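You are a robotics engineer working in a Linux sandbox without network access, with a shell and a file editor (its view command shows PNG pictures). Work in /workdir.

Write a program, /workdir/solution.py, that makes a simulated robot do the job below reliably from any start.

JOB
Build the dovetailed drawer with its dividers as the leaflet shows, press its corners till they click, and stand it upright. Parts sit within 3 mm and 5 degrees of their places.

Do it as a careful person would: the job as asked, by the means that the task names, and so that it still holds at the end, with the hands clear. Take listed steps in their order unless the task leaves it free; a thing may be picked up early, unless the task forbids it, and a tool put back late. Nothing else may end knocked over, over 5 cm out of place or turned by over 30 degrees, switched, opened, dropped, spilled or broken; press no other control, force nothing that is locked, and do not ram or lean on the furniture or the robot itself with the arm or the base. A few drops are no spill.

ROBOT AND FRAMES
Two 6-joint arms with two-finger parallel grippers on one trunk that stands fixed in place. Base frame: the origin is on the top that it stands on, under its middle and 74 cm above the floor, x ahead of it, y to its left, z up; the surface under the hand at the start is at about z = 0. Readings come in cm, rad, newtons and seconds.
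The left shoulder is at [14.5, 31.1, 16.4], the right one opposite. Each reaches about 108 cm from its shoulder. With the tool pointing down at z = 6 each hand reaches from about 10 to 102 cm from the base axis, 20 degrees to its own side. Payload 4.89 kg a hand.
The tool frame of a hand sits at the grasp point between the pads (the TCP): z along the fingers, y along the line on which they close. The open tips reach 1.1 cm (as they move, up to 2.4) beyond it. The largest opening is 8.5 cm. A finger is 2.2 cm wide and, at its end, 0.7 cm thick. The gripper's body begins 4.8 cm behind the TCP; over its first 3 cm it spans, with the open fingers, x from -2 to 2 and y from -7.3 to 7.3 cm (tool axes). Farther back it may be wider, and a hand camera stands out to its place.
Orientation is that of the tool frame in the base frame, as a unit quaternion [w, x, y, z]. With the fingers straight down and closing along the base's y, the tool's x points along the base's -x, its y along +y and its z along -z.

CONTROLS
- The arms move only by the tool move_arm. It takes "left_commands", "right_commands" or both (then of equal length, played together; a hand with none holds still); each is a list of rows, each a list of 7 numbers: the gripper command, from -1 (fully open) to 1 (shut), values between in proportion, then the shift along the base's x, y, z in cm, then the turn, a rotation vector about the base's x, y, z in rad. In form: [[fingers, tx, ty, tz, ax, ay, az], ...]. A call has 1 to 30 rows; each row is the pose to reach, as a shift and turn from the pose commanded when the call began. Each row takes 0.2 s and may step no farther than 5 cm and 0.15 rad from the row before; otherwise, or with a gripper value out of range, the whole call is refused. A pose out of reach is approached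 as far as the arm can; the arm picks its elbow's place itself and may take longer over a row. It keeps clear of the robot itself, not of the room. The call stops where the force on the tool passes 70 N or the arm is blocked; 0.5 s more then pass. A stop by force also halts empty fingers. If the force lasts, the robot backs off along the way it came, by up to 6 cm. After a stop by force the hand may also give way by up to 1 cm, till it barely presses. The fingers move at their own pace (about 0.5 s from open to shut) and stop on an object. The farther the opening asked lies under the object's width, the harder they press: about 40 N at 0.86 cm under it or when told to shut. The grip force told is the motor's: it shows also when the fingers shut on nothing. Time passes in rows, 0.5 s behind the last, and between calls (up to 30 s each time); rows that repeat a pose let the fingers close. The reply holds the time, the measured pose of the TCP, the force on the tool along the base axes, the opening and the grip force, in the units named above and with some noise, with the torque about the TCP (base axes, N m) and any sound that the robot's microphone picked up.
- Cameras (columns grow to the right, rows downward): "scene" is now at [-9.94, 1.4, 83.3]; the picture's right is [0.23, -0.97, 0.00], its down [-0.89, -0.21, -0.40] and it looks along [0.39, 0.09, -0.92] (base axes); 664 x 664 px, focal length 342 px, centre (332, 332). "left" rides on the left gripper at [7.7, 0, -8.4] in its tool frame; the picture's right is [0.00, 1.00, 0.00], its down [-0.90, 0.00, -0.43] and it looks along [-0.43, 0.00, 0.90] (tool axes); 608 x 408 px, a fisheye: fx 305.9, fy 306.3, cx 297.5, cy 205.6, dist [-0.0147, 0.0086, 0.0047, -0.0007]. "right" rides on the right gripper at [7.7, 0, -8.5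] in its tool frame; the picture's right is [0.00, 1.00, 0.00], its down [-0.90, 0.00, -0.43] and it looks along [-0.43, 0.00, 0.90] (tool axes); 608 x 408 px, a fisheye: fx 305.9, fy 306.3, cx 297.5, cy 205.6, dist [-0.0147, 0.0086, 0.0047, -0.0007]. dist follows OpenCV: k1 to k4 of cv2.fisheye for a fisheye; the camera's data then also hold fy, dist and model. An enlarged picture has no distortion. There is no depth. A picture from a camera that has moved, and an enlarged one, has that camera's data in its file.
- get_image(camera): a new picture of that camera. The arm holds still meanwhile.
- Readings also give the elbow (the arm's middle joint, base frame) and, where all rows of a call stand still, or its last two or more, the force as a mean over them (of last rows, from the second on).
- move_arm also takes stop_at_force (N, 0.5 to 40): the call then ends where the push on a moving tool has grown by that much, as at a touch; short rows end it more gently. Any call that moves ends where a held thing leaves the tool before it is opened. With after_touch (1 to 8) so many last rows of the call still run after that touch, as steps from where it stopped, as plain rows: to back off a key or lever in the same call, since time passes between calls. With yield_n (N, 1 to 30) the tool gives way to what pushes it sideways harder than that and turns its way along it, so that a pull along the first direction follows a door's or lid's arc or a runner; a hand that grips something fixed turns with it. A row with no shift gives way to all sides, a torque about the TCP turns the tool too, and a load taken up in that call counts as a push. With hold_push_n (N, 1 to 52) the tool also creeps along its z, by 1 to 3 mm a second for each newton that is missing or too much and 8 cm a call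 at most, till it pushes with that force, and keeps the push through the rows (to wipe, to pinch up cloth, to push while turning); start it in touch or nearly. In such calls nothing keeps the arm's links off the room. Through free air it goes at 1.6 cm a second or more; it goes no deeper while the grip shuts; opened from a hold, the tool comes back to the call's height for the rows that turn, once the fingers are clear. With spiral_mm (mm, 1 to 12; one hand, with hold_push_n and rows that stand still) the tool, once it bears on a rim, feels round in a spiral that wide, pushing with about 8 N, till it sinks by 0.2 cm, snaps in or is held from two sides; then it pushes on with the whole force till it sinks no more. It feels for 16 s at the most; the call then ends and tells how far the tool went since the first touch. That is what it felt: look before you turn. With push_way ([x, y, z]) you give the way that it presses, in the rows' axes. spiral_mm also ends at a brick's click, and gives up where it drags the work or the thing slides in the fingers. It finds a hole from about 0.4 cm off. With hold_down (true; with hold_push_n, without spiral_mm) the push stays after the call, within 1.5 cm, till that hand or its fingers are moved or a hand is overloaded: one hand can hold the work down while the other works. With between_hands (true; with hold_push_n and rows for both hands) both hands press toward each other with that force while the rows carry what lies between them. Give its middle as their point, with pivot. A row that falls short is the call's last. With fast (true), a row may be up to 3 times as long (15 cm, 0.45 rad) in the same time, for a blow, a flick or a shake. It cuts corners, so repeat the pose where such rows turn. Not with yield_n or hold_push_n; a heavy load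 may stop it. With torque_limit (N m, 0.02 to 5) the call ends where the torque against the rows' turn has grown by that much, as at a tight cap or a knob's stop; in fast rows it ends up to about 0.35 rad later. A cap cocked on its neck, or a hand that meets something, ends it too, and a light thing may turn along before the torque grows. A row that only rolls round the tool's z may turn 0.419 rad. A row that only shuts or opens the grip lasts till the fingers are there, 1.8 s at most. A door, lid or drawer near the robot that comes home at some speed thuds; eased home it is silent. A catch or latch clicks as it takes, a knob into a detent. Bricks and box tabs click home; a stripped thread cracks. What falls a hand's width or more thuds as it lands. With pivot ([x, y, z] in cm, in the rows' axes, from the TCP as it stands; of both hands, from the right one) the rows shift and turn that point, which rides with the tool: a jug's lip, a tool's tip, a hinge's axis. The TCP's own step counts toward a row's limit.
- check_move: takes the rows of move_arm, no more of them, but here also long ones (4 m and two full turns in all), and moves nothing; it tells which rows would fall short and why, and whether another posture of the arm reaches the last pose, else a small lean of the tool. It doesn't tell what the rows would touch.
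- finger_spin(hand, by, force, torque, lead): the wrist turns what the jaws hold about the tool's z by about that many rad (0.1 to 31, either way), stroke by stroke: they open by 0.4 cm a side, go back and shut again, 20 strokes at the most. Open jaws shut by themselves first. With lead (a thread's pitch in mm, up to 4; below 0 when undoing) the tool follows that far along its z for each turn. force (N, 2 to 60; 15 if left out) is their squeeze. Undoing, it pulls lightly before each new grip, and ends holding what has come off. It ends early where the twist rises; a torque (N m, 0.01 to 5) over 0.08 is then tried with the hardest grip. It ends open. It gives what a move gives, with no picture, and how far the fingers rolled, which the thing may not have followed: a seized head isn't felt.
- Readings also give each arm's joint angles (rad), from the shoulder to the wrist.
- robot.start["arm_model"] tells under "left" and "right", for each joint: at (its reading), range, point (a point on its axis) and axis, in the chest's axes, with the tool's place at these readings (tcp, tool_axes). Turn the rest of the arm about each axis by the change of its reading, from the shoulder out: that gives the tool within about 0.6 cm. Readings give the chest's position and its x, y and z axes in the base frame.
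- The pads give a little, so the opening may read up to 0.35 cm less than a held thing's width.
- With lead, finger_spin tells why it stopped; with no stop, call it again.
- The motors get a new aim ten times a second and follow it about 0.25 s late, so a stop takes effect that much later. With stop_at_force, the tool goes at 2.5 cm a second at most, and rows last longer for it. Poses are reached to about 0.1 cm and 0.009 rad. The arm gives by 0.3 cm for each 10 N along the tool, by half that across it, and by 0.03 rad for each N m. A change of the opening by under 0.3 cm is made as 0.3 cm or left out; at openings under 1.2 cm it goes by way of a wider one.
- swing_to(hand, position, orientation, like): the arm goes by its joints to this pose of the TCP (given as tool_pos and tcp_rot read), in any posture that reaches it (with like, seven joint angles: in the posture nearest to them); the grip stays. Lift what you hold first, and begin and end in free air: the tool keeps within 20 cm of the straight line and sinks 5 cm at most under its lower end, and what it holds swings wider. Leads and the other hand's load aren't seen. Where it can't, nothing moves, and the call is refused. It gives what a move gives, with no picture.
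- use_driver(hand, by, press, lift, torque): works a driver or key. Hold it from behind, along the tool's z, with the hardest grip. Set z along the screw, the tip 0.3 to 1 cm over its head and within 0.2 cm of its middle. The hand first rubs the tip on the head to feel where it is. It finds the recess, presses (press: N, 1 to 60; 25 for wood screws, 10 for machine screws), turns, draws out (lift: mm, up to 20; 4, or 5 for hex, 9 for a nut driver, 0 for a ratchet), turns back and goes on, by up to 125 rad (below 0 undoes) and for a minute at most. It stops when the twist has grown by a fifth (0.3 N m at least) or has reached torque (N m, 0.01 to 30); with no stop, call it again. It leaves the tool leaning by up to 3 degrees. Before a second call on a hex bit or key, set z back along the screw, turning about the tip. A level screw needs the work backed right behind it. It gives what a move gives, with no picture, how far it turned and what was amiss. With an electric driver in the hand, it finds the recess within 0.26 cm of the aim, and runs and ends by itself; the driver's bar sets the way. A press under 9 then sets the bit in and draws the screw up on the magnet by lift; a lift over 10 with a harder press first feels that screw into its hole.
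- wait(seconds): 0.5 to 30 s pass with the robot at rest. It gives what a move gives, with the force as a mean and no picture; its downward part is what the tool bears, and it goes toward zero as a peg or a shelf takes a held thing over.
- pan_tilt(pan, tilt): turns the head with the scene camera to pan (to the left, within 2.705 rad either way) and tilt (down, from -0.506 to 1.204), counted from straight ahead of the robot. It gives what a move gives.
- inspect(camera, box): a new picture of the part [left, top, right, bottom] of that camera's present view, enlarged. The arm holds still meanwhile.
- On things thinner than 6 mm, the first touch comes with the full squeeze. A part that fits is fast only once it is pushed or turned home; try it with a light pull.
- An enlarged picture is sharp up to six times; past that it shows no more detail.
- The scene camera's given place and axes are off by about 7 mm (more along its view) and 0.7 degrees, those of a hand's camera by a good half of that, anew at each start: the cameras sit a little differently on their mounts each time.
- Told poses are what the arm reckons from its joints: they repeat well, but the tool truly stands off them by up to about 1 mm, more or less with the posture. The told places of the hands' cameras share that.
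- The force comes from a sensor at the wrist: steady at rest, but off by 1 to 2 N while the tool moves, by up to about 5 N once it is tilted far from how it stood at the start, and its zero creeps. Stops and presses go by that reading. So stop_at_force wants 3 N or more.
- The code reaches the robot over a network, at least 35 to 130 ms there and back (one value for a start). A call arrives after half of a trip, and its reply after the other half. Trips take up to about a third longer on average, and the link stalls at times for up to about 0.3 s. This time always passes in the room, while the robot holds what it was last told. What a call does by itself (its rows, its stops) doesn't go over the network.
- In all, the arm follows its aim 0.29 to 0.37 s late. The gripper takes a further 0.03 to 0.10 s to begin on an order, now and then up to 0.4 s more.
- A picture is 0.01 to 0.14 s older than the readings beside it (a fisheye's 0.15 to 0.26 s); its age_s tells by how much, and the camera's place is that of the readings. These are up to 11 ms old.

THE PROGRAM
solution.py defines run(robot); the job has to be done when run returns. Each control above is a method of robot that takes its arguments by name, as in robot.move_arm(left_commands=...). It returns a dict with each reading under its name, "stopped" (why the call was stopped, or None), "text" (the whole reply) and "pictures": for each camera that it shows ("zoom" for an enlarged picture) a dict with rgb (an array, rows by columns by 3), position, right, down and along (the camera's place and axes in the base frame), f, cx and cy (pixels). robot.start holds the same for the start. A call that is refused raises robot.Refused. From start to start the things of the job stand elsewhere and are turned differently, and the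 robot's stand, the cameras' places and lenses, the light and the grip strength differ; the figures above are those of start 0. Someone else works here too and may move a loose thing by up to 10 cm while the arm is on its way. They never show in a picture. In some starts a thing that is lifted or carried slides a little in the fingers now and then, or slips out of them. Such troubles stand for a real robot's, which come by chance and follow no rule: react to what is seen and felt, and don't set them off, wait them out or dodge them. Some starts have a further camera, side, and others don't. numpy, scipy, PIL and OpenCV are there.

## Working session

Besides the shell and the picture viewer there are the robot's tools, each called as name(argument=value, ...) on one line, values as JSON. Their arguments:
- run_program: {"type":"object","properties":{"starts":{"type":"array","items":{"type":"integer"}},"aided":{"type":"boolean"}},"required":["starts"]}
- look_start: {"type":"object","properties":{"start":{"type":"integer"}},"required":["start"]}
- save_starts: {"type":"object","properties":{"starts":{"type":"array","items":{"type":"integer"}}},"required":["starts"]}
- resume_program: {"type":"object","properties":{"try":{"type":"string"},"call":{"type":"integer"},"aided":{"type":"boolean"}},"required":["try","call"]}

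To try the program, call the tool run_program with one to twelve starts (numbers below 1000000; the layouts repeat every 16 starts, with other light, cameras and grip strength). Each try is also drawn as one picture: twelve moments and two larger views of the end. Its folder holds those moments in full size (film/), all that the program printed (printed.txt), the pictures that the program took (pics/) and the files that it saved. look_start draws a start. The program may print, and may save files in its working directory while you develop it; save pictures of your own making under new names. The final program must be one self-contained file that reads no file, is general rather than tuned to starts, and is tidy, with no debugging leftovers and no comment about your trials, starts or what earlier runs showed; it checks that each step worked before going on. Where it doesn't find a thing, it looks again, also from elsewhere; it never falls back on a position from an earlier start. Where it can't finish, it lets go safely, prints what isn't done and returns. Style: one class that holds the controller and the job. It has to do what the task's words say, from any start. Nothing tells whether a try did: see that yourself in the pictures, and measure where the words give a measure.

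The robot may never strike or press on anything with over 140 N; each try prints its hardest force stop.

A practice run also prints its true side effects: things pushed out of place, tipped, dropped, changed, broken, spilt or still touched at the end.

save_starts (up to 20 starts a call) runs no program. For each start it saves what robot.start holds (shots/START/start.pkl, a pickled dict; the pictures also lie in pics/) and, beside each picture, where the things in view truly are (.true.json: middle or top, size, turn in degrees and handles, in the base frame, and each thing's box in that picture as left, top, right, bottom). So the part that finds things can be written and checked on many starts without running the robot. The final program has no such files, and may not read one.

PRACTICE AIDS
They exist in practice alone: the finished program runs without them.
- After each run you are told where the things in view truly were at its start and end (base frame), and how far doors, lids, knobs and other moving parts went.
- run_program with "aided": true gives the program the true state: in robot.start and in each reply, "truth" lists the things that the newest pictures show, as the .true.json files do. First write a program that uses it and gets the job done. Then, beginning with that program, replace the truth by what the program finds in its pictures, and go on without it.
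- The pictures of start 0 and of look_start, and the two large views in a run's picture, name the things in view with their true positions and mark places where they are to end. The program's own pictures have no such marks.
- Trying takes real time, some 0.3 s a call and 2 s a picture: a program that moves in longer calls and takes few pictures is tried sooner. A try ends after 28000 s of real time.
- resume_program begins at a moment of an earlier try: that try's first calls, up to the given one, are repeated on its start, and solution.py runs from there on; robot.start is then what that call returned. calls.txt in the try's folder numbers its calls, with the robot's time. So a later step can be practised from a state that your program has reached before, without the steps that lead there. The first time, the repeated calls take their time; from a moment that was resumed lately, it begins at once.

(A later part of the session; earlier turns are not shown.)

run_program(starts=[64,66,67,68,37,70,55,72,73,75,76,78])

```text
start 64: the program ran to its end; ended at 747 s after 277 calls; force stops 0; side effects: none; picture: runs/051_start64/film.png
truly, at the start (base frame, cm): left drawer side middle [31.9, 9.3, 0.7], turned 156.0 degrees; drawer bottom middle [45.2, -27.3, 9.9], turned 101.0 degrees; long divider middle [21.2, -14.1, 2.9], turned 13.0 degrees; short divider middle [22.8, -21.5, 2.9], turned 13.0 degrees; long divider middle [22.0, -17.8, 2.9], turned 13.0 degrees; short divider middle [23.7, -25.2, 2.9], turned 13.0 degrees; drawer front middle [30.4, 31.5, 1.5], turned -86.0 degrees; drawer back middle [29.2, 40.9, 0.5], turned -84.0 degrees; right drawer side middle [25.7, 57.0, 0.5], turned 140.0 degrees; drawer leaflet middle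 [62.9, 20.1, 13.3], turned -76.0 degrees; carpenter pencil middle [70.0, 52.0, 0.4], turned 75.0 degrees; bottom holder middle [45.0, -27.3, 1.7], turned 11.0 degrees
truly, at the end (base frame, cm): left drawer side middle [30.0, 16.9, 0.7], turned 20.0 degrees; drawer bottom middle [30.6, 15.4, 9.7], turned -160.0 degrees; long divider middle [21.2, -14.1, 2.9], turned 13.0 degrees; short divider middle [22.8, -21.5, 2.9], turned 13.0 degrees; long divider middle [22.0, -17.8, 2.9], turned 13.0 degrees; short divider middle [23.7, -25.2, 2.9], turned 13.0 degrees; drawer front middle [20.0, 13.3, 9.7], turned 20.0 degrees; drawer back middle [39.3, 20.3, 9.7], turned 21.0 degrees
375 s: the bottom slipped out of the fingers
450 s: the fingers did not get round the bottom
547 s: the fingers did not get round the bottom
Not done: fit the right side; press the corners; stand the drawer upright; fit the first long divider; fit the second long divider; fit the first short divider; fit the second short divider; check the drawer; make the corners click

start 66: the program ran to its end; ended at 455 s after 169 calls; force stops 0; side effects: none; picture: runs/051_start66/film.png
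truly, at the start (base frame, cm): left drawer side middle [19.2, 12.4, 0.7], turned 145.0 degrees; drawer bottom middle [53.7, -24.0, 9.9], turned 65.0 degrees; long divider middle [23.3, -14.7, 2.9], turned -27.0 degrees; short divider middle [19.9, -21.5, 2.9], turned -27.0 degrees; long divider middle [21.6, -18.1, 2.9], turned -27.0 degrees; short divider middle [18.2, -24.9, 2.9], turned -27.0 degrees; drawer front middle [29.1, 30.6, 1.5], turned -84.0 degrees; drawer back middle [32.0, 43.9, 0.5], turned -86.0 degrees; right drawer side middle [28.7, 60.7, 0.5], turned 156.0 degrees; drawer leaflet middle [66.2, 19.6, 13.3], turned -87.0 degrees; board holder middle [20.7, -19.8, 1.4], turned -117.0 degrees
truly, at the end (base frame, cm): left drawer side middle [29.9, 17.0, 0.7], turned 10.0 degrees; drawer bottom middle [30.4, 15.5, 9.7], turned -170.0 degrees; long divider middle [23.3, -14.7, 2.9], turned -27.0 degrees; short divider middle [19.9, -21.5, 2.9], turned -27.0 degrees; long divider middle [21.6, -18.1, 2.9], turned -27.0 degrees; short divider middle [18.2, -24.9, 2.9], turned -27.0 degrees; drawer front middle [19.4, 15.1, 9.7], turned 10.0 degrees; drawer back middle [39.7, 18.8, 9.7], turned 10.0 degrees; right drawer side middle [28.7, 60.7, 0.5], turned 156.0 degrees
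257 s: the front has been moved
364 s: the bottom slipped out of the fingers
442 s: enough looks
442 s: enough looks
442 s: enough looks
442 s: enough looks
442 s: enough looks
455 s: enough looks
455 s: enough looks
455 s: enough looks
455 s: enough looks
455 s: enough looks
455 s: enough looks
Not done: fit the bottom; fit the right side; press the corners; stand the drawer upright; fit the first long divider; fit the second long divider; fit the first short divider; fit the second short divider; check the drawer; make the corners click

start 67: the program ran to its end; ended at 527 s after 202 calls; force stops 0; side effects: none; picture: runs/051_start67/film.png
truly, at the start (base frame, cm): left drawer side middle [32.9, -4.4, 0.7], turned -129.0 degrees; drawer bottom middle [44.2, -34.5, 9.9], turned 93.0 degrees; long divider middle [24.9, -25.2, 2.9], turned 29.0 degrees; short divider middle [28.6, -31.9, 2.9], turned 29.0 degrees; long divider middle [26.8, -28.5, 2.9], turned 29.0 degrees; short divider middle [30.5, -35.2, 2.9], turned 29.0 degrees; drawer front middle [23.8, 22.1, 1.5], turned -91.0 degrees; drawer back middle [25.3, 34.8, 0.5], turned -77.0 degrees; right drawer side middle [37.2, 46.9, 0.5], turned 172.0 degrees; drawer leaflet middle [63.3, -0.8, 13.3], turned -96.0 degrees; bottom holder middle [44.0, -34.5, 1.7], turned 3.0 degrees; board holder middle [27.7, -30.2, 1.4], turned -61.0 degrees; carpenter pencil middle [70.0, 42.0, 0.4], turned 75.0 degrees
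truly, at the end (base frame, cm): left drawer side middle [31.9, 9.9, 0.7], turned -10.0 degrees; drawer bottom middle [31.7, 8.3, 9.7], turned -10.0 degrees; long divider middle [24.9, -25.2, 2.9], turned 29.0 degrees; short divider middle [28.6, -31.9, 2.9], turned 29.0 degrees; long divider middle [26.8, -28.5, 2.9], turned 29.0 degrees; short divider middle [30.5, -35.2, 2.9], turned 29.0 degrees; drawer front middle [21.5, 11.8, 9.7], turned -11.0 degrees; drawer back middle [41.7, 8.2, 9.7], turned -10.0 degrees; right drawer side middle [37.2, 46.9, 0.5], turned 172.0 degrees; bottom holder middle [43.9, -34.5, 1.7], turned 3.0 degrees
356 s: the bottom slipped out of the fingers
Not done: fit the right side; press the corners; stand the drawer upright; fit the first long divider; fit the second long divider; fit the first short divider; fit the second short divider; check the drawer; make the corners click

start 68: the program ran to its end; ended at 570 s after 219 calls; force stops 0; side effects: none; picture: runs/051_start68/film.png
truly, at the start (base frame, cm): left drawer side middle [31.4, 17.2, 0.7], turned -4.0 degrees; drawer bottom middle [45.6, -28.1, 9.9], turned 79.0 degrees; long divider middle [21.5, -11.5, 2.9], turned -22.0 degrees; short divider middle [18.7, -18.6, 2.9], turned -22.0 degrees; long divider middle [20.1, -15.0, 2.9], turned -22.0 degrees; short divider middle [17.2, -22.1, 2.9], turned -22.0 degrees; drawer front middle [29.6, 30.7, 1.5], turned -81.0 degrees; drawer back middle [27.9, 40.2, 0.5], turned -96.0 degrees; right drawer side middle [26.0, 55.1, 0.5], turned 32.0 degrees; drawer leaflet middle [69.2, 15.1, 13.3], turned -90.0 degrees; bottom holder middle [45.4, -28.1, 1.7], turned -11.0 degrees; carpenter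 pencil middle [70.0, 52.0, 0.4], turned 75.0 degrees; board holder middle [19.4, -16.8, 1.4], turned -112.0 degrees
truly, at the end (base frame, cm): left drawer side middle [32.1, 15.9, 0.7], turned 20.0 degrees; drawer bottom middle [32.7, 14.5, 9.7], turned 20.0 degrees; long divider middle [21.5, -11.5, 2.9], turned -22.0 degrees; short divider middle [18.7, -18.6, 2.9], turned -22.0 degrees; long divider middle [20.1, -15.0, 2.9], turned -22.0 degrees; short divider middle [17.2, -22.1, 2.9], turned -22.0 degrees; drawer front middle [22.1, 12.3, 9.7], turned 20.0 degrees; drawer back middle [41.5, 19.3, 9.7], turned 20.0 degrees
378 s: the bottom slipped out of the fingers
457 s: the left arm did not get through (out of reach)
Not done: fit the right side; press the corners; stand the drawer upright; fit the first long divider; fit the second long divider; fit the first short divider; fit the second short divider; check the drawer; make the corners click

start 37: the program ran to its end; ended at 729 s after 287 calls; force stops 0; side effects: none; picture: runs/051_start37/film.png
truly, at the start (base frame, cm): left drawer side middle [31.5, -8.2, 0.7], turned -158.0 degrees; drawer bottom middle [44.4, -38.5, 9.9], turned 91.0 degrees; long divider middle [28.4, -28.9, 2.9], turned -30.0 degrees; short divider middle [24.6, -35.5, 2.9], turned -30.0 degrees; long divider middle [26.5, -32.2, 2.9], turned -30.0 degrees; short divider middle [22.6, -38.8, 2.9], turned -30.0 degrees; drawer front middle [32.8, 16.7, 1.5], turned -84.0 degrees; drawer back middle [36.1, 24.7, 0.5], turned -94.0 degrees; right drawer side middle [23.1, 38.1, 0.5], turned 13.0 degrees; drawer leaflet middle [64.4, -15.1, 13.3], turned -88.0 degrees; bottom holder middle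 [44.2, -38.5, 1.7], turned 1.0 degrees; carpenter pencil middle [65.0, 37.0, 0.4], turned 75.0 degrees
truly, at the end (base frame, cm): left drawer side middle [27.9, 3.9, 0.7], turned -10.0 degrees; drawer bottom middle [27.9, 2.3, 9.7], turned 170.0 degrees; long divider middle [28.4, -28.9, 2.9], turned -30.0 degrees; short divider middle [24.6, -35.5, 2.9], turned -30.0 degrees; long divider middle [26.5, -32.2, 2.9], turned -30.0 degrees; short divider middle [22.6, -38.8, 2.9], turned -30.0 degrees; drawer front middle [17.4, 5.7, 9.7], turned -10.0 degrees; drawer back middle [37.8, 2.3, 9.7], turned -10.0 degrees; right drawer side middle [23.1, 38.1, 0.5], turned 13.0 degrees; bottom holder middle [44.4, -38.6, 1.7], turned 4.0 degrees; board holder middle [25.5, -33.8, 1.4], turned -120.0 degrees
404 s: the bottom slipped out of the fingers
438 s: the fingers did not get round the bottom
450 s: the fingers did not get round the bottom
463 s: the fingers did not get round the bottom
475 s: the fingers did not get round the bottom
487 s: the fingers did not get round the bottom
512 s: the fingers did not get round the bottom
524 s: the fingers did not get round the bottom
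537 s: the fingers did not get round the bottom
LEANT the right wrist leant on something, up to 27 N
LEANT the right wrist leant on something, up to 26 N
615 s: the bottom has slid in the fingers
Not done: fit the right side; press the corners; stand the drawer upright; fit the first long divider; fit the second long divider; fit the first short divider; fit the second short divider; check the drawer; make the corners click

start 70: the program ran to its end; ended at 598 s after 222 calls; force stops 0; side effects: none; picture: runs/051_start70/film.png
truly, at the start (base frame, cm): left drawer side middle [31.8, 4.8, 0.7], turned 180.0 degrees; drawer bottom middle [44.7, -31.6, 9.9], turned 108.0 degrees; long divider middle [19.2, -20.6, 2.9], turned 13.0 degrees; short divider middle [20.9, -28.0, 2.9], turned 13.0 degrees; long divider middle [20.1, -24.3, 2.9], turned 13.0 degrees; short divider middle [21.8, -31.7, 2.9], turned 13.0 degrees; drawer front middle [35.3, 21.4, 1.5], turned -78.0 degrees; drawer back middle [26.9, 34.5, 0.5], turned -109.0 degrees; right drawer side middle [45.6, 49.7, 0.5], turned -29.0 degrees; drawer leaflet middle [67.2, -9.0, 13.3], turned -89.0 degrees; carpenter pencil middle [70.0, 42.0, 0.4], turned 75.0 degrees; bottom holder middle [44.5, -31.6, 1.7], turned 18.0 degrees
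truly, at the end (base frame, cm): left drawer side middle [31.7, 6.9, 0.7], turned 28.0 degrees; drawer bottom middle [34.2, -1.5, 1.1], turned 77.0 degrees; long divider middle [19.2, -20.6, 2.9], turned 13.0 degrees; short divider middle [20.9, -28.0, 2.9], turned 13.0 degrees; long divider middle [20.1, -24.3, 2.9], turned 13.0 degrees; short divider middle [21.8, -31.7, 2.9], turned 13.0 degrees; drawer front middle [22.3, 2.0, 9.7], turned 28.0 degrees; drawer back middle [40.6, 11.6, 9.7], turned 28.0 degrees; right drawer side middle [45.6, 49.7, 0.5], turned -29.0 degrees
280 s: the front slipped out of the fingers
409 s: the bottom slipped out of the fingers
450 s: there is no room to take the bottom
494 s: there is no room to take the bottom
536 s: there is no room to take the bottom
578 s: there is no room to take the bottom
582 s: enough looks
585 s: enough looks
589 s: enough looks
592 s: enough looks
592 s: enough looks
598 s: enough looks
598 s: enough looks
Not done: fit the bottom; fit the right side; press the corners; stand the drawer upright; fit the first long divider; fit the second long divider; fit the first short divider; fit the second short divider; check the drawer; make the corners click

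start 55: the program ran to its end; ended at 534 s after 196 calls; force stops 0; side effects: none; picture: runs/051_start55/film.png
truly, at the start (base frame, cm): left drawer side middle [31.7, 3.2, 0.7], turned -4.0 degrees; drawer bottom middle [36.7, -37.7, 9.9], turned 61.0 degrees; long divider middle [18.6, -18.4, 2.9], turned 4.0 degrees; short divider middle [19.2, -26.0, 2.9], turned 4.0 degrees; long divider middle [18.9, -22.2, 2.9], turned 4.0 degrees; short divider middle [19.5, -29.8, 2.9], turned 4.0 degrees; drawer front middle [26.0, 19.3, 1.5], turned -85.0 degrees; drawer back middle [35.2, 33.8, 0.5], turned -77.0 degrees; right drawer side middle [36.3, 51.5, 0.5], turned -165.0 degrees; drawer leaflet middle [66.1, -8.3, 13.3], turned -96.0 degrees; carpenter pencil middle [70.0, 42.0, 0.4], turned 75.0 degrees
truly, at the end (base frame, cm): left drawer side middle [34.0, 8.8, 0.7], turned -1.0 degrees; drawer bottom middle [34.1, 7.1, 9.7], turned -1.0 degrees; long divider middle [18.6, -18.4, 2.9], turned 4.0 degrees; short divider middle [19.2, -26.0, 2.9], turned 4.0 degrees; long divider middle [18.9, -22.2, 2.9], turned 4.0 degrees; short divider middle [19.5, -29.8, 2.9], turned 4.0 degrees; drawer front middle [23.4, 8.9, 9.7], turned -1.0 degrees; drawer back middle [44.0, 8.7, 9.7], turned -1.0 degrees; right drawer side middle [36.3, 51.5, 0.5], turned -165.0 degrees; bottom holder middle [36.4, -37.6, 1.7], turned -29.0 degrees
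342 s: the bottom slipped out of the fingers
396 s: there is no room to take the bottom
472 s: there is no room to take the bottom
514 s: there is no room to take the bottom
518 s: enough looks
521 s: enough looks
525 s: enough looks
528 s: enough looks
528 s: enough looks
534 s: enough looks
534 s: enough looks
534 s: enough looks
Not done: fit the bottom; fit the right side; press the corners; stand the drawer upright; fit the first long divider; fit the second long divider; fit the first short divider; fit the second short divider; check the drawer; make the corners click

start 72: the program ran to its end; ended at 574 s after 216 calls; force stops 0; side effects: none; picture: runs/051_start72/film.png
truly, at the start (base frame, cm): left drawer side middle [33.0, -17.6, 0.7], turned -48.0 degrees; drawer bottom middle [43.7, -47.2, 9.9], turned 92.0 degrees; long divider middle [24.2, -32.0, 2.9], turned -4.0 degrees; short divider middle [23.7, -39.6, 2.9], turned -4.0 degrees; long divider middle [24.0, -35.8, 2.9], turned -4.0 degrees; short divider middle [24.8, -43.5, 2.9], turned -4.0 degrees; drawer front middle [16.4, 10.4, 1.5], turned -88.0 degrees; drawer back middle [23.0, 19.9, 0.5], turned -93.0 degrees; right drawer side middle [25.9, 30.3, 0.5], turned 174.0 degrees; drawer leaflet middle [62.8, -11.0, 13.3], turned -97.0 degrees; bottom holder middle [43.5, -47.2, 1.7], turned 2.0 degrees; board holder middle [23.9, -37.7, 1.4], turned -94.0 degrees; carpenter pencil middle [65.0, 32.0, 0.4], turned 75.0 degrees
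truly, at the end (base frame, cm): left drawer side middle [29.9, -3.0, 0.7], turned 29.0 degrees; drawer bottom middle [30.8, -4.3, 9.7], turned 29.0 degrees; long divider middle [24.2, -32.0, 2.9], turned -4.0 degrees; short divider middle [23.7, -39.6, 2.9], turned -4.0 degrees; long divider middle [24.0, -35.8, 2.9], turned -4.0 degrees; short divider middle [24.8, -43.5, 2.9], turned -4.0 degrees; drawer front middle [20.7, -8.2, 9.7], turned 29.0 degrees; drawer back middle [38.6, 1.9, 9.7], turned 29.0 degrees; right drawer side middle [25.9, 30.3, 0.5], turned 174.0 degrees; bottom holder middle [43.5, -47.2, 1.7], turned 2.0 degrees; board holder middle [23.9, -37.7, 1.4], turned -94.0 degrees
368 s: the bottom slipped out of the fingers
439 s: the drawer is not where it was
Not done: fit the right side; press the corners; stand the drawer upright; fit the first long divider; fit the second long divider; fit the first short divider; fit the second short divider; check the drawer; make the corners click

start 73: the program ran to its end; ended at 703 s after 265 calls; force stops 0; side effects: none; picture: runs/051_start73/film.png
truly, at the start (base frame, cm): left drawer side middle [30.2, 11.6, 0.7], turned 166.0 degrees; drawer bottom middle [49.0, -22.2, 9.9], turned 97.0 degrees; long divider middle [20.3, -14.4, 2.9], turned 1.0 degrees; short divider middle [20.5, -22.0, 2.9], turned 1.0 degrees; long divider middle [20.4, -18.2, 2.9], turned 1.0 degrees; short divider middle [20.5, -25.8, 2.9], turned 1.0 degrees; drawer front middle [37.6, 32.6, 1.5], turned -82.0 degrees; drawer back middle [31.9, 41.6, 0.5], turned -94.0 degrees; right drawer side middle [38.0, 52.8, 0.5], turned -163.0 degrees; drawer leaflet middle [64.3, 14.2, 13.3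], turned -92.0 degrees; bottom holder middle [48.8, -22.3, 1.7], turned 7.0 degrees; carpenter pencil middle [70.0, 52.0, 0.4], turned 75.0 degrees
truly, at the end (base frame, cm): left drawer side middle [30.0, 13.1, 0.7], turned 0.0 degrees; drawer bottom middle [66.8, -25.9, 0.2], turned -132.0 degrees; long divider middle [20.3, -14.4, 2.9], turned 1.0 degrees; short divider middle [20.5, -22.0, 2.9], turned 1.0 degrees; long divider middle [20.4, -18.2, 2.9], turned 1.0 degrees; short divider middle [20.5, -25.8, 2.9], turned 1.0 degrees; drawer front middle [19.4, 13.2, 9.7], turned 0.0 degrees; drawer back middle [40.0, 13.1, 9.7], turned -1.0 degrees; right drawer side middle [38.0, 52.8, 0.5], turned -163.0 degrees
152 s: the left side is not where it was
183 s: the left side slipped out of the fingers
317 s: the back does not go in
490 s: the bottom slipped out of the fingers
542 s: there is no room to take the bottom
587 s: there is no room to take the bottom
635 s: there is no room to take the bottom
684 s: there is no room to take the bottom
688 s: enough looks
691 s: enough looks
695 s: enough looks
698 s: enough looks
698 s: enough looks
703 s: enough looks
703 s: enough looks
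Not done: fit the bottom; fit the right side; press the corners; stand the drawer upright; fit the first long divider; fit the second long divider; fit the first short divider; fit the second short divider; check the drawer; make the corners click

start 75: the program ran to its end; ended at 559 s after 206 calls; force stops 0; side effects: none; picture: runs/051_start75/film.png
truly, at the start (base frame, cm): left drawer side middle [39.6, 14.1, 0.7], turned -70.0 degrees; drawer bottom middle [43.7, -19.8, 9.9], turned 90.0 degrees; long divider middle [19.0, -13.3, 2.9], turned 33.0 degrees; short divider middle [23.1, -19.7, 2.9], turned 33.0 degrees; long divider middle [21.0, -16.5, 2.9], turned 33.0 degrees; short divider middle [25.2, -22.8, 2.9], turned 33.0 degrees; drawer front middle [34.0, 30.8, 1.5], turned -87.0 degrees; drawer back middle [25.6, 41.1, 0.5], turned -105.0 degrees; right drawer side middle [27.5, 59.1, 0.5], turned -87.0 degrees; drawer leaflet middle [66.6, 8.5, 13.3], turned -87.0 degrees; bottom holder middle [43.5, -19.8, 1.7], turned 0.0 degrees; carpenter pencil middle [70.0, 52.0, 0.4], turned 75.0 degrees; board holder middle [22.1, -18.1, 1.4], turned -57.0 degrees
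truly, at the end (base frame, cm): left drawer side middle [39.6, 14.2, 0.7], turned -70.0 degrees; drawer bottom middle [46.1, -6.8, 2.8], turned -140.0 degrees; long divider middle [19.0, -13.3, 2.9], turned 33.0 degrees; short divider middle [23.1, -19.7, 2.9], turned 33.0 degrees; long divider middle [21.0, -16.5, 2.9], turned 33.0 degrees; short divider middle [25.2, -22.8, 2.9], turned 33.0 degrees; drawer front middle [36.0, 24.2, 9.7], turned -70.0 degrees; drawer back middle [43.1, 4.8, 9.7], turned -70.0 degrees; right drawer side middle [27.5, 59.1, 0.5], turned -87.0 degrees
327 s: the bottom slipped out of the fingers
389 s: there is no room to take the bottom
432 s: there is no room to take the bottom
484 s: there is no room to take the bottom
538 s: there is no room to take the bottom
541 s: enough looks
544 s: enough looks
548 s: enough looks
551 s: enough looks
551 s: enough looks
559 s: enough looks
559 s: enough looks
Not done: fit the bottom; fit the right side; press the corners; stand the drawer upright; fit the first long divider; fit the second long divider; fit the first short divider; fit the second short divider; check the drawer; make the corners click

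start 76: the program ran to its end; ended at 587 s after 219 calls; force stops 0; side effects: none; picture: runs/051_start76/film.png
truly, at the start (base frame, cm): left drawer side middle [46.2, -16.3, 0.7], turned -142.0 degrees; drawer bottom middle [50.9, -41.3, 9.9], turned 75.0 degrees; long divider middle [22.2, -30.2, 2.9], turned 17.0 degrees; short divider middle [24.4, -37.4, 2.9], turned 17.0 degrees; long divider middle [23.3, -33.8, 2.9], turned 17.0 degrees; short divider middle [25.5, -41.1, 2.9], turned 17.0 degrees; drawer front middle [30.7, 11.5, 1.5], turned -93.0 degrees; drawer back middle [26.6, 25.0, 0.5], turned -98.0 degrees; right drawer side middle [26.3, 36.8, 0.5], turned -16.0 degrees; drawer leaflet middle [70.1, -7.5, 13.3], turned -90.0 degrees; bottom holder middle [50.6, -41.3, 1.7], turned -15.0 degrees
truly, at the end (base frame, cm): left drawer side middle [33.0, -0.9, 0.7], turned -10.0 degrees; drawer bottom middle [32.9, -2.5, 9.7], turned 170.0 degrees; long divider middle [22.2, -30.2, 2.9], turned 17.0 degrees; short divider middle [24.4, -37.4, 2.9], turned 17.0 degrees; long divider middle [23.3, -33.8, 2.9], turned 17.0 degrees; short divider middle [25.5, -41.1, 2.9], turned 17.0 degrees; drawer front middle [22.5, 0.9, 9.7], turned -10.0 degrees; drawer back middle [42.8, -2.6, 9.7], turned -9.0 degrees; right drawer side middle [26.3, 36.8, 0.5], turned -16.0 degrees; bottom holder middle [50.6, -41.2, 1.7], turned -15.0 degrees; board holder middle [23.8, -35.6, 1.4], turned -73.0 degrees
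210 s: the back is not where it was
406 s: the bottom slipped out of the fingers
485 s: the left arm did not get through (out of reach)
Not done: fit the right side; press the corners; stand the drawer upright; fit the first long divider; fit the second long divider; fit the first short divider; fit the second short divider; check the drawer; make the corners click

start 78: the program ran to its end; ended at 622 s after 233 calls; force stops 1, the hardest at 70 N; side effects: none; picture: runs/051_start78/film.png
truly, at the start (base frame, cm): left drawer side middle [34.8, 12.9, 0.7], turned 162.0 degrees; drawer bottom middle [48.8, -13.2, 9.9], turned 74.0 degrees; long divider middle [20.7, 2.1, 2.9], turned -1.0 degrees; short divider middle [20.5, -5.5, 2.9], turned -1.0 degrees; long divider middle [20.6, -1.7, 2.9], turned -1.0 degrees; short divider middle [20.5, -9.3, 2.9], turned -1.0 degrees; drawer front middle [24.1, 41.5, 1.5], turned -88.0 degrees; drawer back middle [30.8, 50.7, 0.5], turned -92.0 degrees; right drawer side middle [24.8, 65.9, 0.5], turned 128.0 degrees; bottom holder middle [48.6, -13.2, 1.7], turned -16.0 degrees; drawer leaflet middle [68.0, 25.4, 13.3], turned -92.0 degrees; board holder middle [20.6, -3.6, 1.4], turned -91.0 degrees
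truly, at the end (base frame, cm): left drawer side middle [33.4, 25.9, 0.7], turned 35.0 degrees; drawer bottom middle [34.5, 24.7, 9.7], turned 35.0 degrees; long divider middle [20.7, 2.1, 2.9], turned -1.0 degrees; short divider middle [20.5, -5.5, 2.9], turned -1.0 degrees; long divider middle [20.6, -1.7, 2.9], turned -1.0 degrees; short divider middle [20.5, -9.3, 2.9], turned -1.0 degrees; drawer front middle [24.7, 19.8, 9.7], turned 34.0 degrees; drawer back middle [41.6, 31.5, 9.7], turned 35.0 degrees; right drawer side middle [24.8, 65.9, 0.5], turned 128.0 degrees
293 s: the front has slid in the fingers
399 s: the bottom slipped out of the fingers
449 s: there is no room to take the bottom
Not done: fit the right side; press the corners; stand the drawer upright; fit the first long divider; fit the second long divider; fit the first short divider; fit the second short divider; check the drawer; make the corners click
```

```bash
cd /workdir; for d in runs/051_*; do echo "== $d"; sed -n '/DROP/,$p' $d/log.txt | grep -E "DROP|pick_out|clasp|dragged|scoop|TROUBLE|LEANT" | grep -v "enough looks" | cut -c1-170 | sed 's/ < .*//; s/TRUE.*//' | head -14; done
```

```text
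== runs/051_start37
[147 t402 c55] DROP bottom row 4 of 48 [ 51.05 -38.57  22.43]
[149 t404 c55] TROUBLE the bottom slipped out of the fingers
[156 t417 c62] pick_out bottom views 3 [ 56.18 -35.37   6.58] x-72.8 y17.3 up[-0.   -0.68  0.73] merit 0.85 ok True 
[163 t438 c64] TROUBLE the fingers did not get round the bottom
[163 t438 c64] clasp right bottom hold w0.4 o7 lean 30 at [ 56.94 -21.57  12.58] along [-0.01 -0.91 -0.41] opening 4.00 force [ 0.4 -0.3 -0.1]
[170 t450 c65] TROUBLE the fingers did not get round the bottom
[170 t450 c65] clasp right bottom hold w0.4 o7 lean 30 at [ 56.94 -21.39  12.54] along [-0.01 -0.91 -0.41] opening 4.00 force [-1.4 -0.3  2.4]
[177 t463 c66] TROUBLE the fingers did not get round the bottom
[177 t463 c66] clasp right bottom hold w0.4 o7 lean 30 at [ 57.03 -21.58  12.75] along [-0.01 -0.91 -0.41] opening 4.00 force [-4.  -0.6  4.4]
[184 t475 c67] TROUBLE the fingers did not get round the bottom
[184 t475 c67] clasp right bottom hold w0.4 o7 lean 30 at [ 57.43 -21.57  13.44] along [-0.03 -0.9  -0.44] opening 4.00 force [-4.1 -0.4  5.6]
[191 t487 c68] TROUBLE the fingers did not get round the bottom
[191 t487 c68] clasp right bottom hold w0.4 o7 lean 30 at [ 56.89 -21.07  12.87] along [-0.04 -0.91 -0.41] opening 4.00 force [-2.2  0.5  2.4]
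[200 t512 c70] TROUBLE the fingers did not get round the bottom
== runs/051_start55
[132 t340 c53] DROP bottom row 21 of 23 [34.08  7.16 32.52]
[134 t342 c53] TROUBLE the bottom slipped out of the fingers
[143 t364 c61] pick_out bottom views 3 [36.81 -6.75  0.09] x0.1 y35.8 up[-0.  1.  0.] merit 0.51 ok True 
[151 t396 c63] dragged bottom {'left': array([34., 60., 35.]), 'right': array([ 42.33, -11.93,   2.6 ])}
[151 t396 c63] TROUBLE there is no room to take the bottom
[159 t413 c70] pick_out bottom views 3 [37.7  -5.93  0.03] x90.0 y-97.9 up[0.01 1.   0.  ] merit 0.46 ok False 
[166 t435 c78] pick_out bottom views 3 [37.66 -5.95  0.  ] x90.0 y43.9 up[-0.01  1.   -0.01] merit 0.44 ok False 
[176 t472 c79] dragged bottom {'left': array([34., 60., 35.]), 'right': array([ 42.81, -11.08,   2.61])}
[176 t472 c79] TROUBLE there is no room to take the bottom
[184 t491 c87] pick_out bottom views 3 [37.66 -5.86  0.07] x90.0 y-13.7 up[ 0.  1. -0.] merit 0.46 ok False 
[191 t514 c89] dragged bottom {'left': array([34., 60., 35.]), 'right': array([ 42.77, -10.96,   2.6 ])}
[191 t514 c89] TROUBLE there is no room to take the bottom
== runs/051_start64
[138 t373 c51] DROP bottom row 11 of 47 [ 46.77 -17.48  20.83]
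[140 t375 c51] TROUBLE the bottom slipped out of the fingers
[147 t390 c57] pick_out bottom views 3 [42.69 -8.04  0.32] x-8.7 y81.6 up[-0.   -1.    0.02] merit 0.96 ok True 
[161 t440 c58]   scoop [ 41.96 -13.31   5.3 ] [-1.79 -5.69 -0.02] [ 0.19  5.88 -0.1 ]
[163 t444 c58]   scoop [ 41.88 -13.42   8.97] [ -4.59 -14.67   2.95] [0.65 9.88 0.28]
[165 t447 c58]   scoop [ 42.24 -11.66  11.23] [ -9.52 -35.27  13.46] [ 1.85 17.32 16.98]
[167 t449 c58]   scoop [ 42.2  -11.6   11.23] [ -8.53 -32.28  11.82] [ 1.89 18.54 17.97]
[169 t450 c58] TROUBLE the fingers did not get round the bottom
[169 t450 c58] clasp right bottom hold w0.4 o0 lean 0 at [ 42.22 -11.57  11.22] along [ 0.12  0.73 -0.67] opening 5.53 force [ -8.05 -31.28  11.2 ]
[181 t489 c65] pick_out bottom views 3 [43.29 -4.35  0.36] x-9.4 y-46.4 up[-0.  1. -0.] merit 0.97 ok True 
[194 t537 c66]   scoop [42.46 -9.56  5.25] [-1.56 -4.71 -0.4 ] [ 0.61  4.37 -0.86]
[196 t540 c66]   scoop [42.48 -9.71  9.  ] [ -5.23 -14.87   2.69] [ 1.52  9.68 -0.58]
[198 t544 c66]   scoop [42.72 -7.92 11.17] [-10.05 -33.89  12.96] [ 3.1  17.64 16.2 ]
[200 t546 c66]   scoop [42.73 -7.89 11.16] [ -9.45 -31.05  11.21] [ 3.24 18.38 16.99]
== runs/051_start66
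[139 t361 c53] DROP bottom row 20 of 22 [30.34 15.53 32.62]
[141 t364 c53] TROUBLE the bottom slipped out of the fingers
[150 t385 c60] pick_out bottom views 3 [37.63  4.13  0.06] x89.9 y78.6 up[-0.  1. -0.] merit 0.43 ok False 
[156 t405 c67] pick_out bottom views 3 [36.87 16.68 -0.05] x179.9 y-61.9 up[0.01 1.   0.01] merit 0.39 ok False 
[162 t422 c74] pick_out bottom views 3 [26.33  4.14  0.01] x89.8 y165.4 up[-0.  1.  0.] merit 0.47 ok False 
[168 t442 c82] pick_out bottom views 3 [36.85 16.72  0.03] x179.9 y54.8 up[ 0.  1. -0.] merit 0.42 ok False 
== runs/051_start67
[138 t353 c50] DROP bottom row 16 of 21 [37.7   1.98 30.37]
[140 t356 c50] TROUBLE the bottom slipped out of the fingers
[149 t381 c57] pick_out bottom views 3 [38.02  4.25  8.86] x156.9 y-113.1 up[0.   0.25 0.97] merit 0.85 ok True 
[158 t406 c58] clasp left bottom hold w0.4 o1.5 lean 0 at [37.38  6.69 16.84] along [-0.09 -0.23 -0.97] opening 0.41 force [-0.24 -0.08  0.52]
== runs/051_start68
[146 t376 c51] DROP bottom row 11 of 22 [45.48 -4.75 26.27]
[148 t378 c51] TROUBLE the bottom slipped out of the fingers
[155 t394 c58] pick_out bottom views 3 [47.15  0.56  0.38] x-47.8 y174.4 up[-0.01 -1.   -0.01] merit 0.96 ok True 
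[170 t443 c58]   scoop [43.11 -3.02  5.37] [-2.15 -3.33 -0.13] [ 3.14  3.2  -0.64]
[172 t446 c58]   scoop [43.06 -3.03  9.02] [-7.92 -9.11  2.89] [ 7.04  7.37 -1.24]
[174 t449 c59]   scoop [45.11 -1.21 10.91] [-2.6  -3.15  1.38] [ 2.63  4.78 11.58]
[176 t451 c59]   scoop [45.1  -1.22 10.92] [ 0.9  -1.74 -0.76] [ 1.77  3.27 11.44]
[179 t454 c59] clasp right bottom hold w0.4 o0 lean 0 at [45.09 -1.25 10.95] along [ 0.57  0.52 -0.63] opening 0.40 force [ 1.04 -1.52 -0.34]
[180 t457 c59] TROUBLE the left arm did not get through (out of reach)
== runs/051_start70
[156 t406 c61] DROP bottom row 11 of 18 [41.44 -5.72 27.81]
[158 t409 c61] TROUBLE the bottom slipped out of the fingers
[165 t423 c69] pick_out bottom views 3 [33.85 -1.39  1.14] x77.3 y120.3 up[ 0.04 -1.    0.04] merit 0.91 ok True 
[172 t450 c69] dragged bottom {'left': array([34., 60., 35.]), 'right': array([ 44.22, -13.5 ,   2.91])}
[172 t450 c69] TROUBLE there is no room to take the bottom
[180 t468 c77] pick_out bottom views 3 [34.1  -1.5   1.13] x76.9 y118.4 up[ 0.04 -1.    0.04] merit 0.91 ok True 
[187 t494 c78] dragged bottom {'left': array([34., 60., 35.]), 'right': array([ 44.41, -13.62,   2.92])}
[187 t494 c78] TROUBLE there is no room to take the bottom
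[195 t512 c83] pick_out bottom views 3 [34.14 -1.47  1.14] x76.9 y117.1 up[ 0.04 -1.    0.04] merit 0.93 ok True 
[202 t536 c84] dragged bottom {'left': array([34., 60., 35.]), 'right': array([ 44.45, -13.6 ,   2.9 ])}
[202 t536 c84] TROUBLE there is no room to take the bottom
[210 t553 c91] pick_out bottom views 3 [34.2  -1.5   1.13] x76.9 y119.8 up[ 0.04 -1.    0.04] merit 0.92 ok True 
[217 t578 c92] dragged bottom {'left': array([34., 60., 35.]), 'right': array([ 44.47, -13.67,   2.93])}
[217 t578 c92] TROUBLE there is no room to take the bottom
== runs/051_start72
[140 t366 c60] DROP bottom row 19 of 20 [29.76 -4.36 32.54]
[142 t368 c60] TROUBLE the bottom slipped out of the fingers
[149 t382 c67] pick_out bottom views 3 [29.97 -3.    9.71] x-95.8 y14.4 up[-0.33 -0.71  0.63] merit 0.90 ok True 
[157 t404 c67] clasp right bottom hold w0.4 o0 lean 0 at [35.63 -5.3  14.68] along [-0.72  0.3  -0.63] opening 0.39 force [-0.97  1.38  1.68]
[172 t439 c72] TROUBLE the drawer is not where it was
== runs/051_start73
[192 t488 c72] DROP bottom row 18 of 48 [ 45.87 -10.09  28.32]
[194 t490 c72] TROUBLE the bottom slipped out of the fingers
[201 t504 c79] pick_out bottom views 3 [ 56.1  -20.62   2.77] x46.3 y-172.2 up[-0.17 -0.98  0.13] merit 0.92 ok True 
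[210 t542 c82] dragged bottom {'left': array([34., 60., 35.]), 'right': array([ 64.12, -30.37,   5.74])}
[210 t542 c82] TROUBLE there is no room to take the bottom
[218 t561 c88] pick_out bottom views 3 [ 60.4  -22.89   1.98] x47.2 y-131.6 up[-0.2  -0.98 -0.  ] merit 0.92 ok True 
[226 t587 c90] dragged bottom {'left': array([34., 60., 35.]), 'right': array([ 65.22, -16.8 ,   4.29])}
[226 t587 c90] TROUBLE there is no room to take the bottom
[235 t610 c96] pick_out bottom views 3 [ 62.02 -22.28   0.76] x48.2 y-168.8 up[-0.04 -1.    0.03] merit 0.93 ok True 
[243 t635 c99] dragged bottom {'left': array([34., 60., 35.]), 'right': array([ 63.1 , -17.39,   2.88])}
[243 t635 c99] TROUBLE there is no room to take the bottom
[252 t657 c106] pick_out bottom views 3 [ 65.28 -21.29   0.18] x48.2 y-55.6 up[-0. -1. -0.] merit 0.90 ok True 
[260 t684 c108] dragged bottom {'left': array([34., 60., 35.]), 'right': array([ 63.42, -29.82,   2.21])}
[260 t684 c108] TROUBLE there is no room to take the bottom
== runs/051_start75
[126 t325 c51] DROP bottom row 14 of 29 [42.25 -2.87 39.3 ]
[128 t327 c51] TROUBLE the bottom slipped out of the fingers
[137 t350 c59] pick_out bottom views 3 [40.21 -7.12  2.28] x-161.6 y-72.0 up[ 0.   -0.98  0.22] merit 0.98 ok True 
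[147 t389 c60] dragged bottom {'left': array([34., 60., 35.]), 'right': array([57.2 , -1.45,  4.32])}
[147 t389 c60] TROUBLE there is no room to take the bottom
[155 t406 c67] pick_out bottom views 3 [45.29 -7.21  2.48] x-142.5 y-90.1 up[ 0.11 -0.98  0.14] merit 0.96 ok True 
[164 t432 c68] dragged bottom {'left': array([34., 60., 35.]), 'right': array([53.2 , -1.11,  3.83])}
[164 t432 c68] TROUBLE there is no room to take the bottom
[172 t449 c76] pick_out bottom views 3 [46.   -6.94  2.82] x-140.6 y-139.3 up[ 0.28 -0.96  0.01] merit 0.96 ok True 
[182 t484 c78] dragged bottom {'left': array([53.69, -0.62,  3.77]), 'right': array([ 34., -60.,  35.])}
[182 t484 c78] TROUBLE there is no room to take the bottom
[192 t513 c85] pick_out bottom views 3 [46.08 -6.88  2.79] x-140.3 y-138.9 up[ 0.28 -0.96  0.01] merit 0.96 ok True 
[200 t538 c87] dragged bottom {'left': array([34., 60., 35.]), 'right': array([56.93, -4.35,  3.73])}
[200 t538 c87] TROUBLE there is no room to take the bottom
== runs/051_start76
[152 t403 c54] DROP bottom row 12 of 52 [ 52.85 -30.9   24.34]
[154 t406 c54] TROUBLE the bottom slipped out of the fingers
[161 t422 c61] pick_out bottom views 3 [ 50.82 -16.37   0.28] x0.5 y-170.6 up[-0.02 -1.   -0.  ] merit 0.97 ok True 
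[175 t471 c62]   scoop [ 50.84 -21.67   5.27] [ 0.37 -5.17  0.45] [-0.32  4.69  1.06]
[177 t474 c62]   scoop [ 50.95 -21.85   8.98] [  0.42 -14.96   4.96] [-0.99  9.72  2.1 ]
[179 t477 c62]   scoop [ 50.75 -19.07  10.78] [ 0.65 -4.8   2.94] [-1.1   7.42 10.08]
[181 t479 c62]   scoop [ 50.76 -19.08  10.79] [ 0.18 -1.78  1.23] [-0.79  4.21  9.96]
[184 t481 c62] clasp right bottom hold w0.4 o0 lean 0 at [ 50.75 -19.1   10.84] along [-0.01  0.77 -0.64] opening 0.39 force [ 0.4  -1.7   2.64]
[185 t485 c62] TROUBLE the left arm did not get through (out of reach)
== runs/051_start78
[147 t397 c57] DROP bottom row 14 of 20 [40.76 17.83 31.71]
[149 t399 c57] TROUBLE the bottom slipped out of the fingers
[156 t411 c63] pick_out bottom views 3 [44.36 17.71  0.95] x164.3 y-56.7 up[0.05 1.   0.04] merit 0.93 ok True 
[167 t449 c63] dragged bottom {'left': array([34., 60., 35.]), 'right': array([49.96,  7.79,  2.97])}
[167 t449 c63] TROUBLE there is no room to take the bottom
[176 t473 c69] pick_out bottom views 3 [46.34 14.35  0.44] x162.9 y-56.9 up[0.01 1.   0.  ] merit 0.96 ok True 
[189 t514 c70]   scoop [44.74  9.1   5.4 ] [-1.72 -3.57  0.42] [ 0.    2.03 -0.23]
[191 t517 c70]   scoop [44.7   9.07  9.07] [ -5.75 -11.27   4.6 ] [ 2.68  7.53 -0.61]
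[193 t520 c70]   scoop [45.49 11.68 10.93] [ -5.09 -12.81   7.19] [ 2.99 11.42 15.87]
[195 t521 c70]   scoop [45.49 11.66 10.95] [-1.48  0.    0.26] [ 1.71  4.23 16.15]
[198 t524 c70] clasp right bottom hold w0.4 o0 lean 0 at [45.52 11.61 10.98] along [ 0.23  0.74 -0.63] opening 0.43 force [-0.87  0.5   0.83]
```

```bash
cd /workdir; ls; wc -l src/*.py; cat build.py; ls runs | tail -15
```

```text
build.py
dev
pics
runs
shots
solution.py
src
start0
   601 src/a_geo.py
   183 src/b_arm.py
   117 src/c_models.py
   183 src/d_robot.py
   284 src/e_seeing.py
   292 src/f_handling.py
   244 src/g_job.py
    43 src/x_bottom.py
   135 src/x_debug.py
    40 src/x_drops.py
    40 src/x_probe.py
  2162 total
import sys,glob
text=''.join(open(f).read().rstrip('\n')+'\n\n' for f in sorted(glob.glob('/workdir/src/[a-h]_*.py'))).rstrip('\n')+'\n'
text=text.replace('\n\n# ------','\n\n\n# ------').replace('\n\n\n\n# ------','\n\n\n# ------')
open('/workdir/dev/final.py','w').write(text)
for extra in sys.argv[1:]:
    if extra.endswith('.pkl'): text=text.replace('RESUME = None',f'RESUME = "/workdir/{extra}"')
    else: text+='\n\n'+open(f'/workdir/src/{extra}.py').read()
open('/workdir/solution.py','w').write(text)
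048_start81
049_start81
050_start81
051_start37
051_start55
051_start64
051_start66
051_start67
051_start68
051_start70
051_start72
051_start73
051_start75
051_start76
051_start78
```

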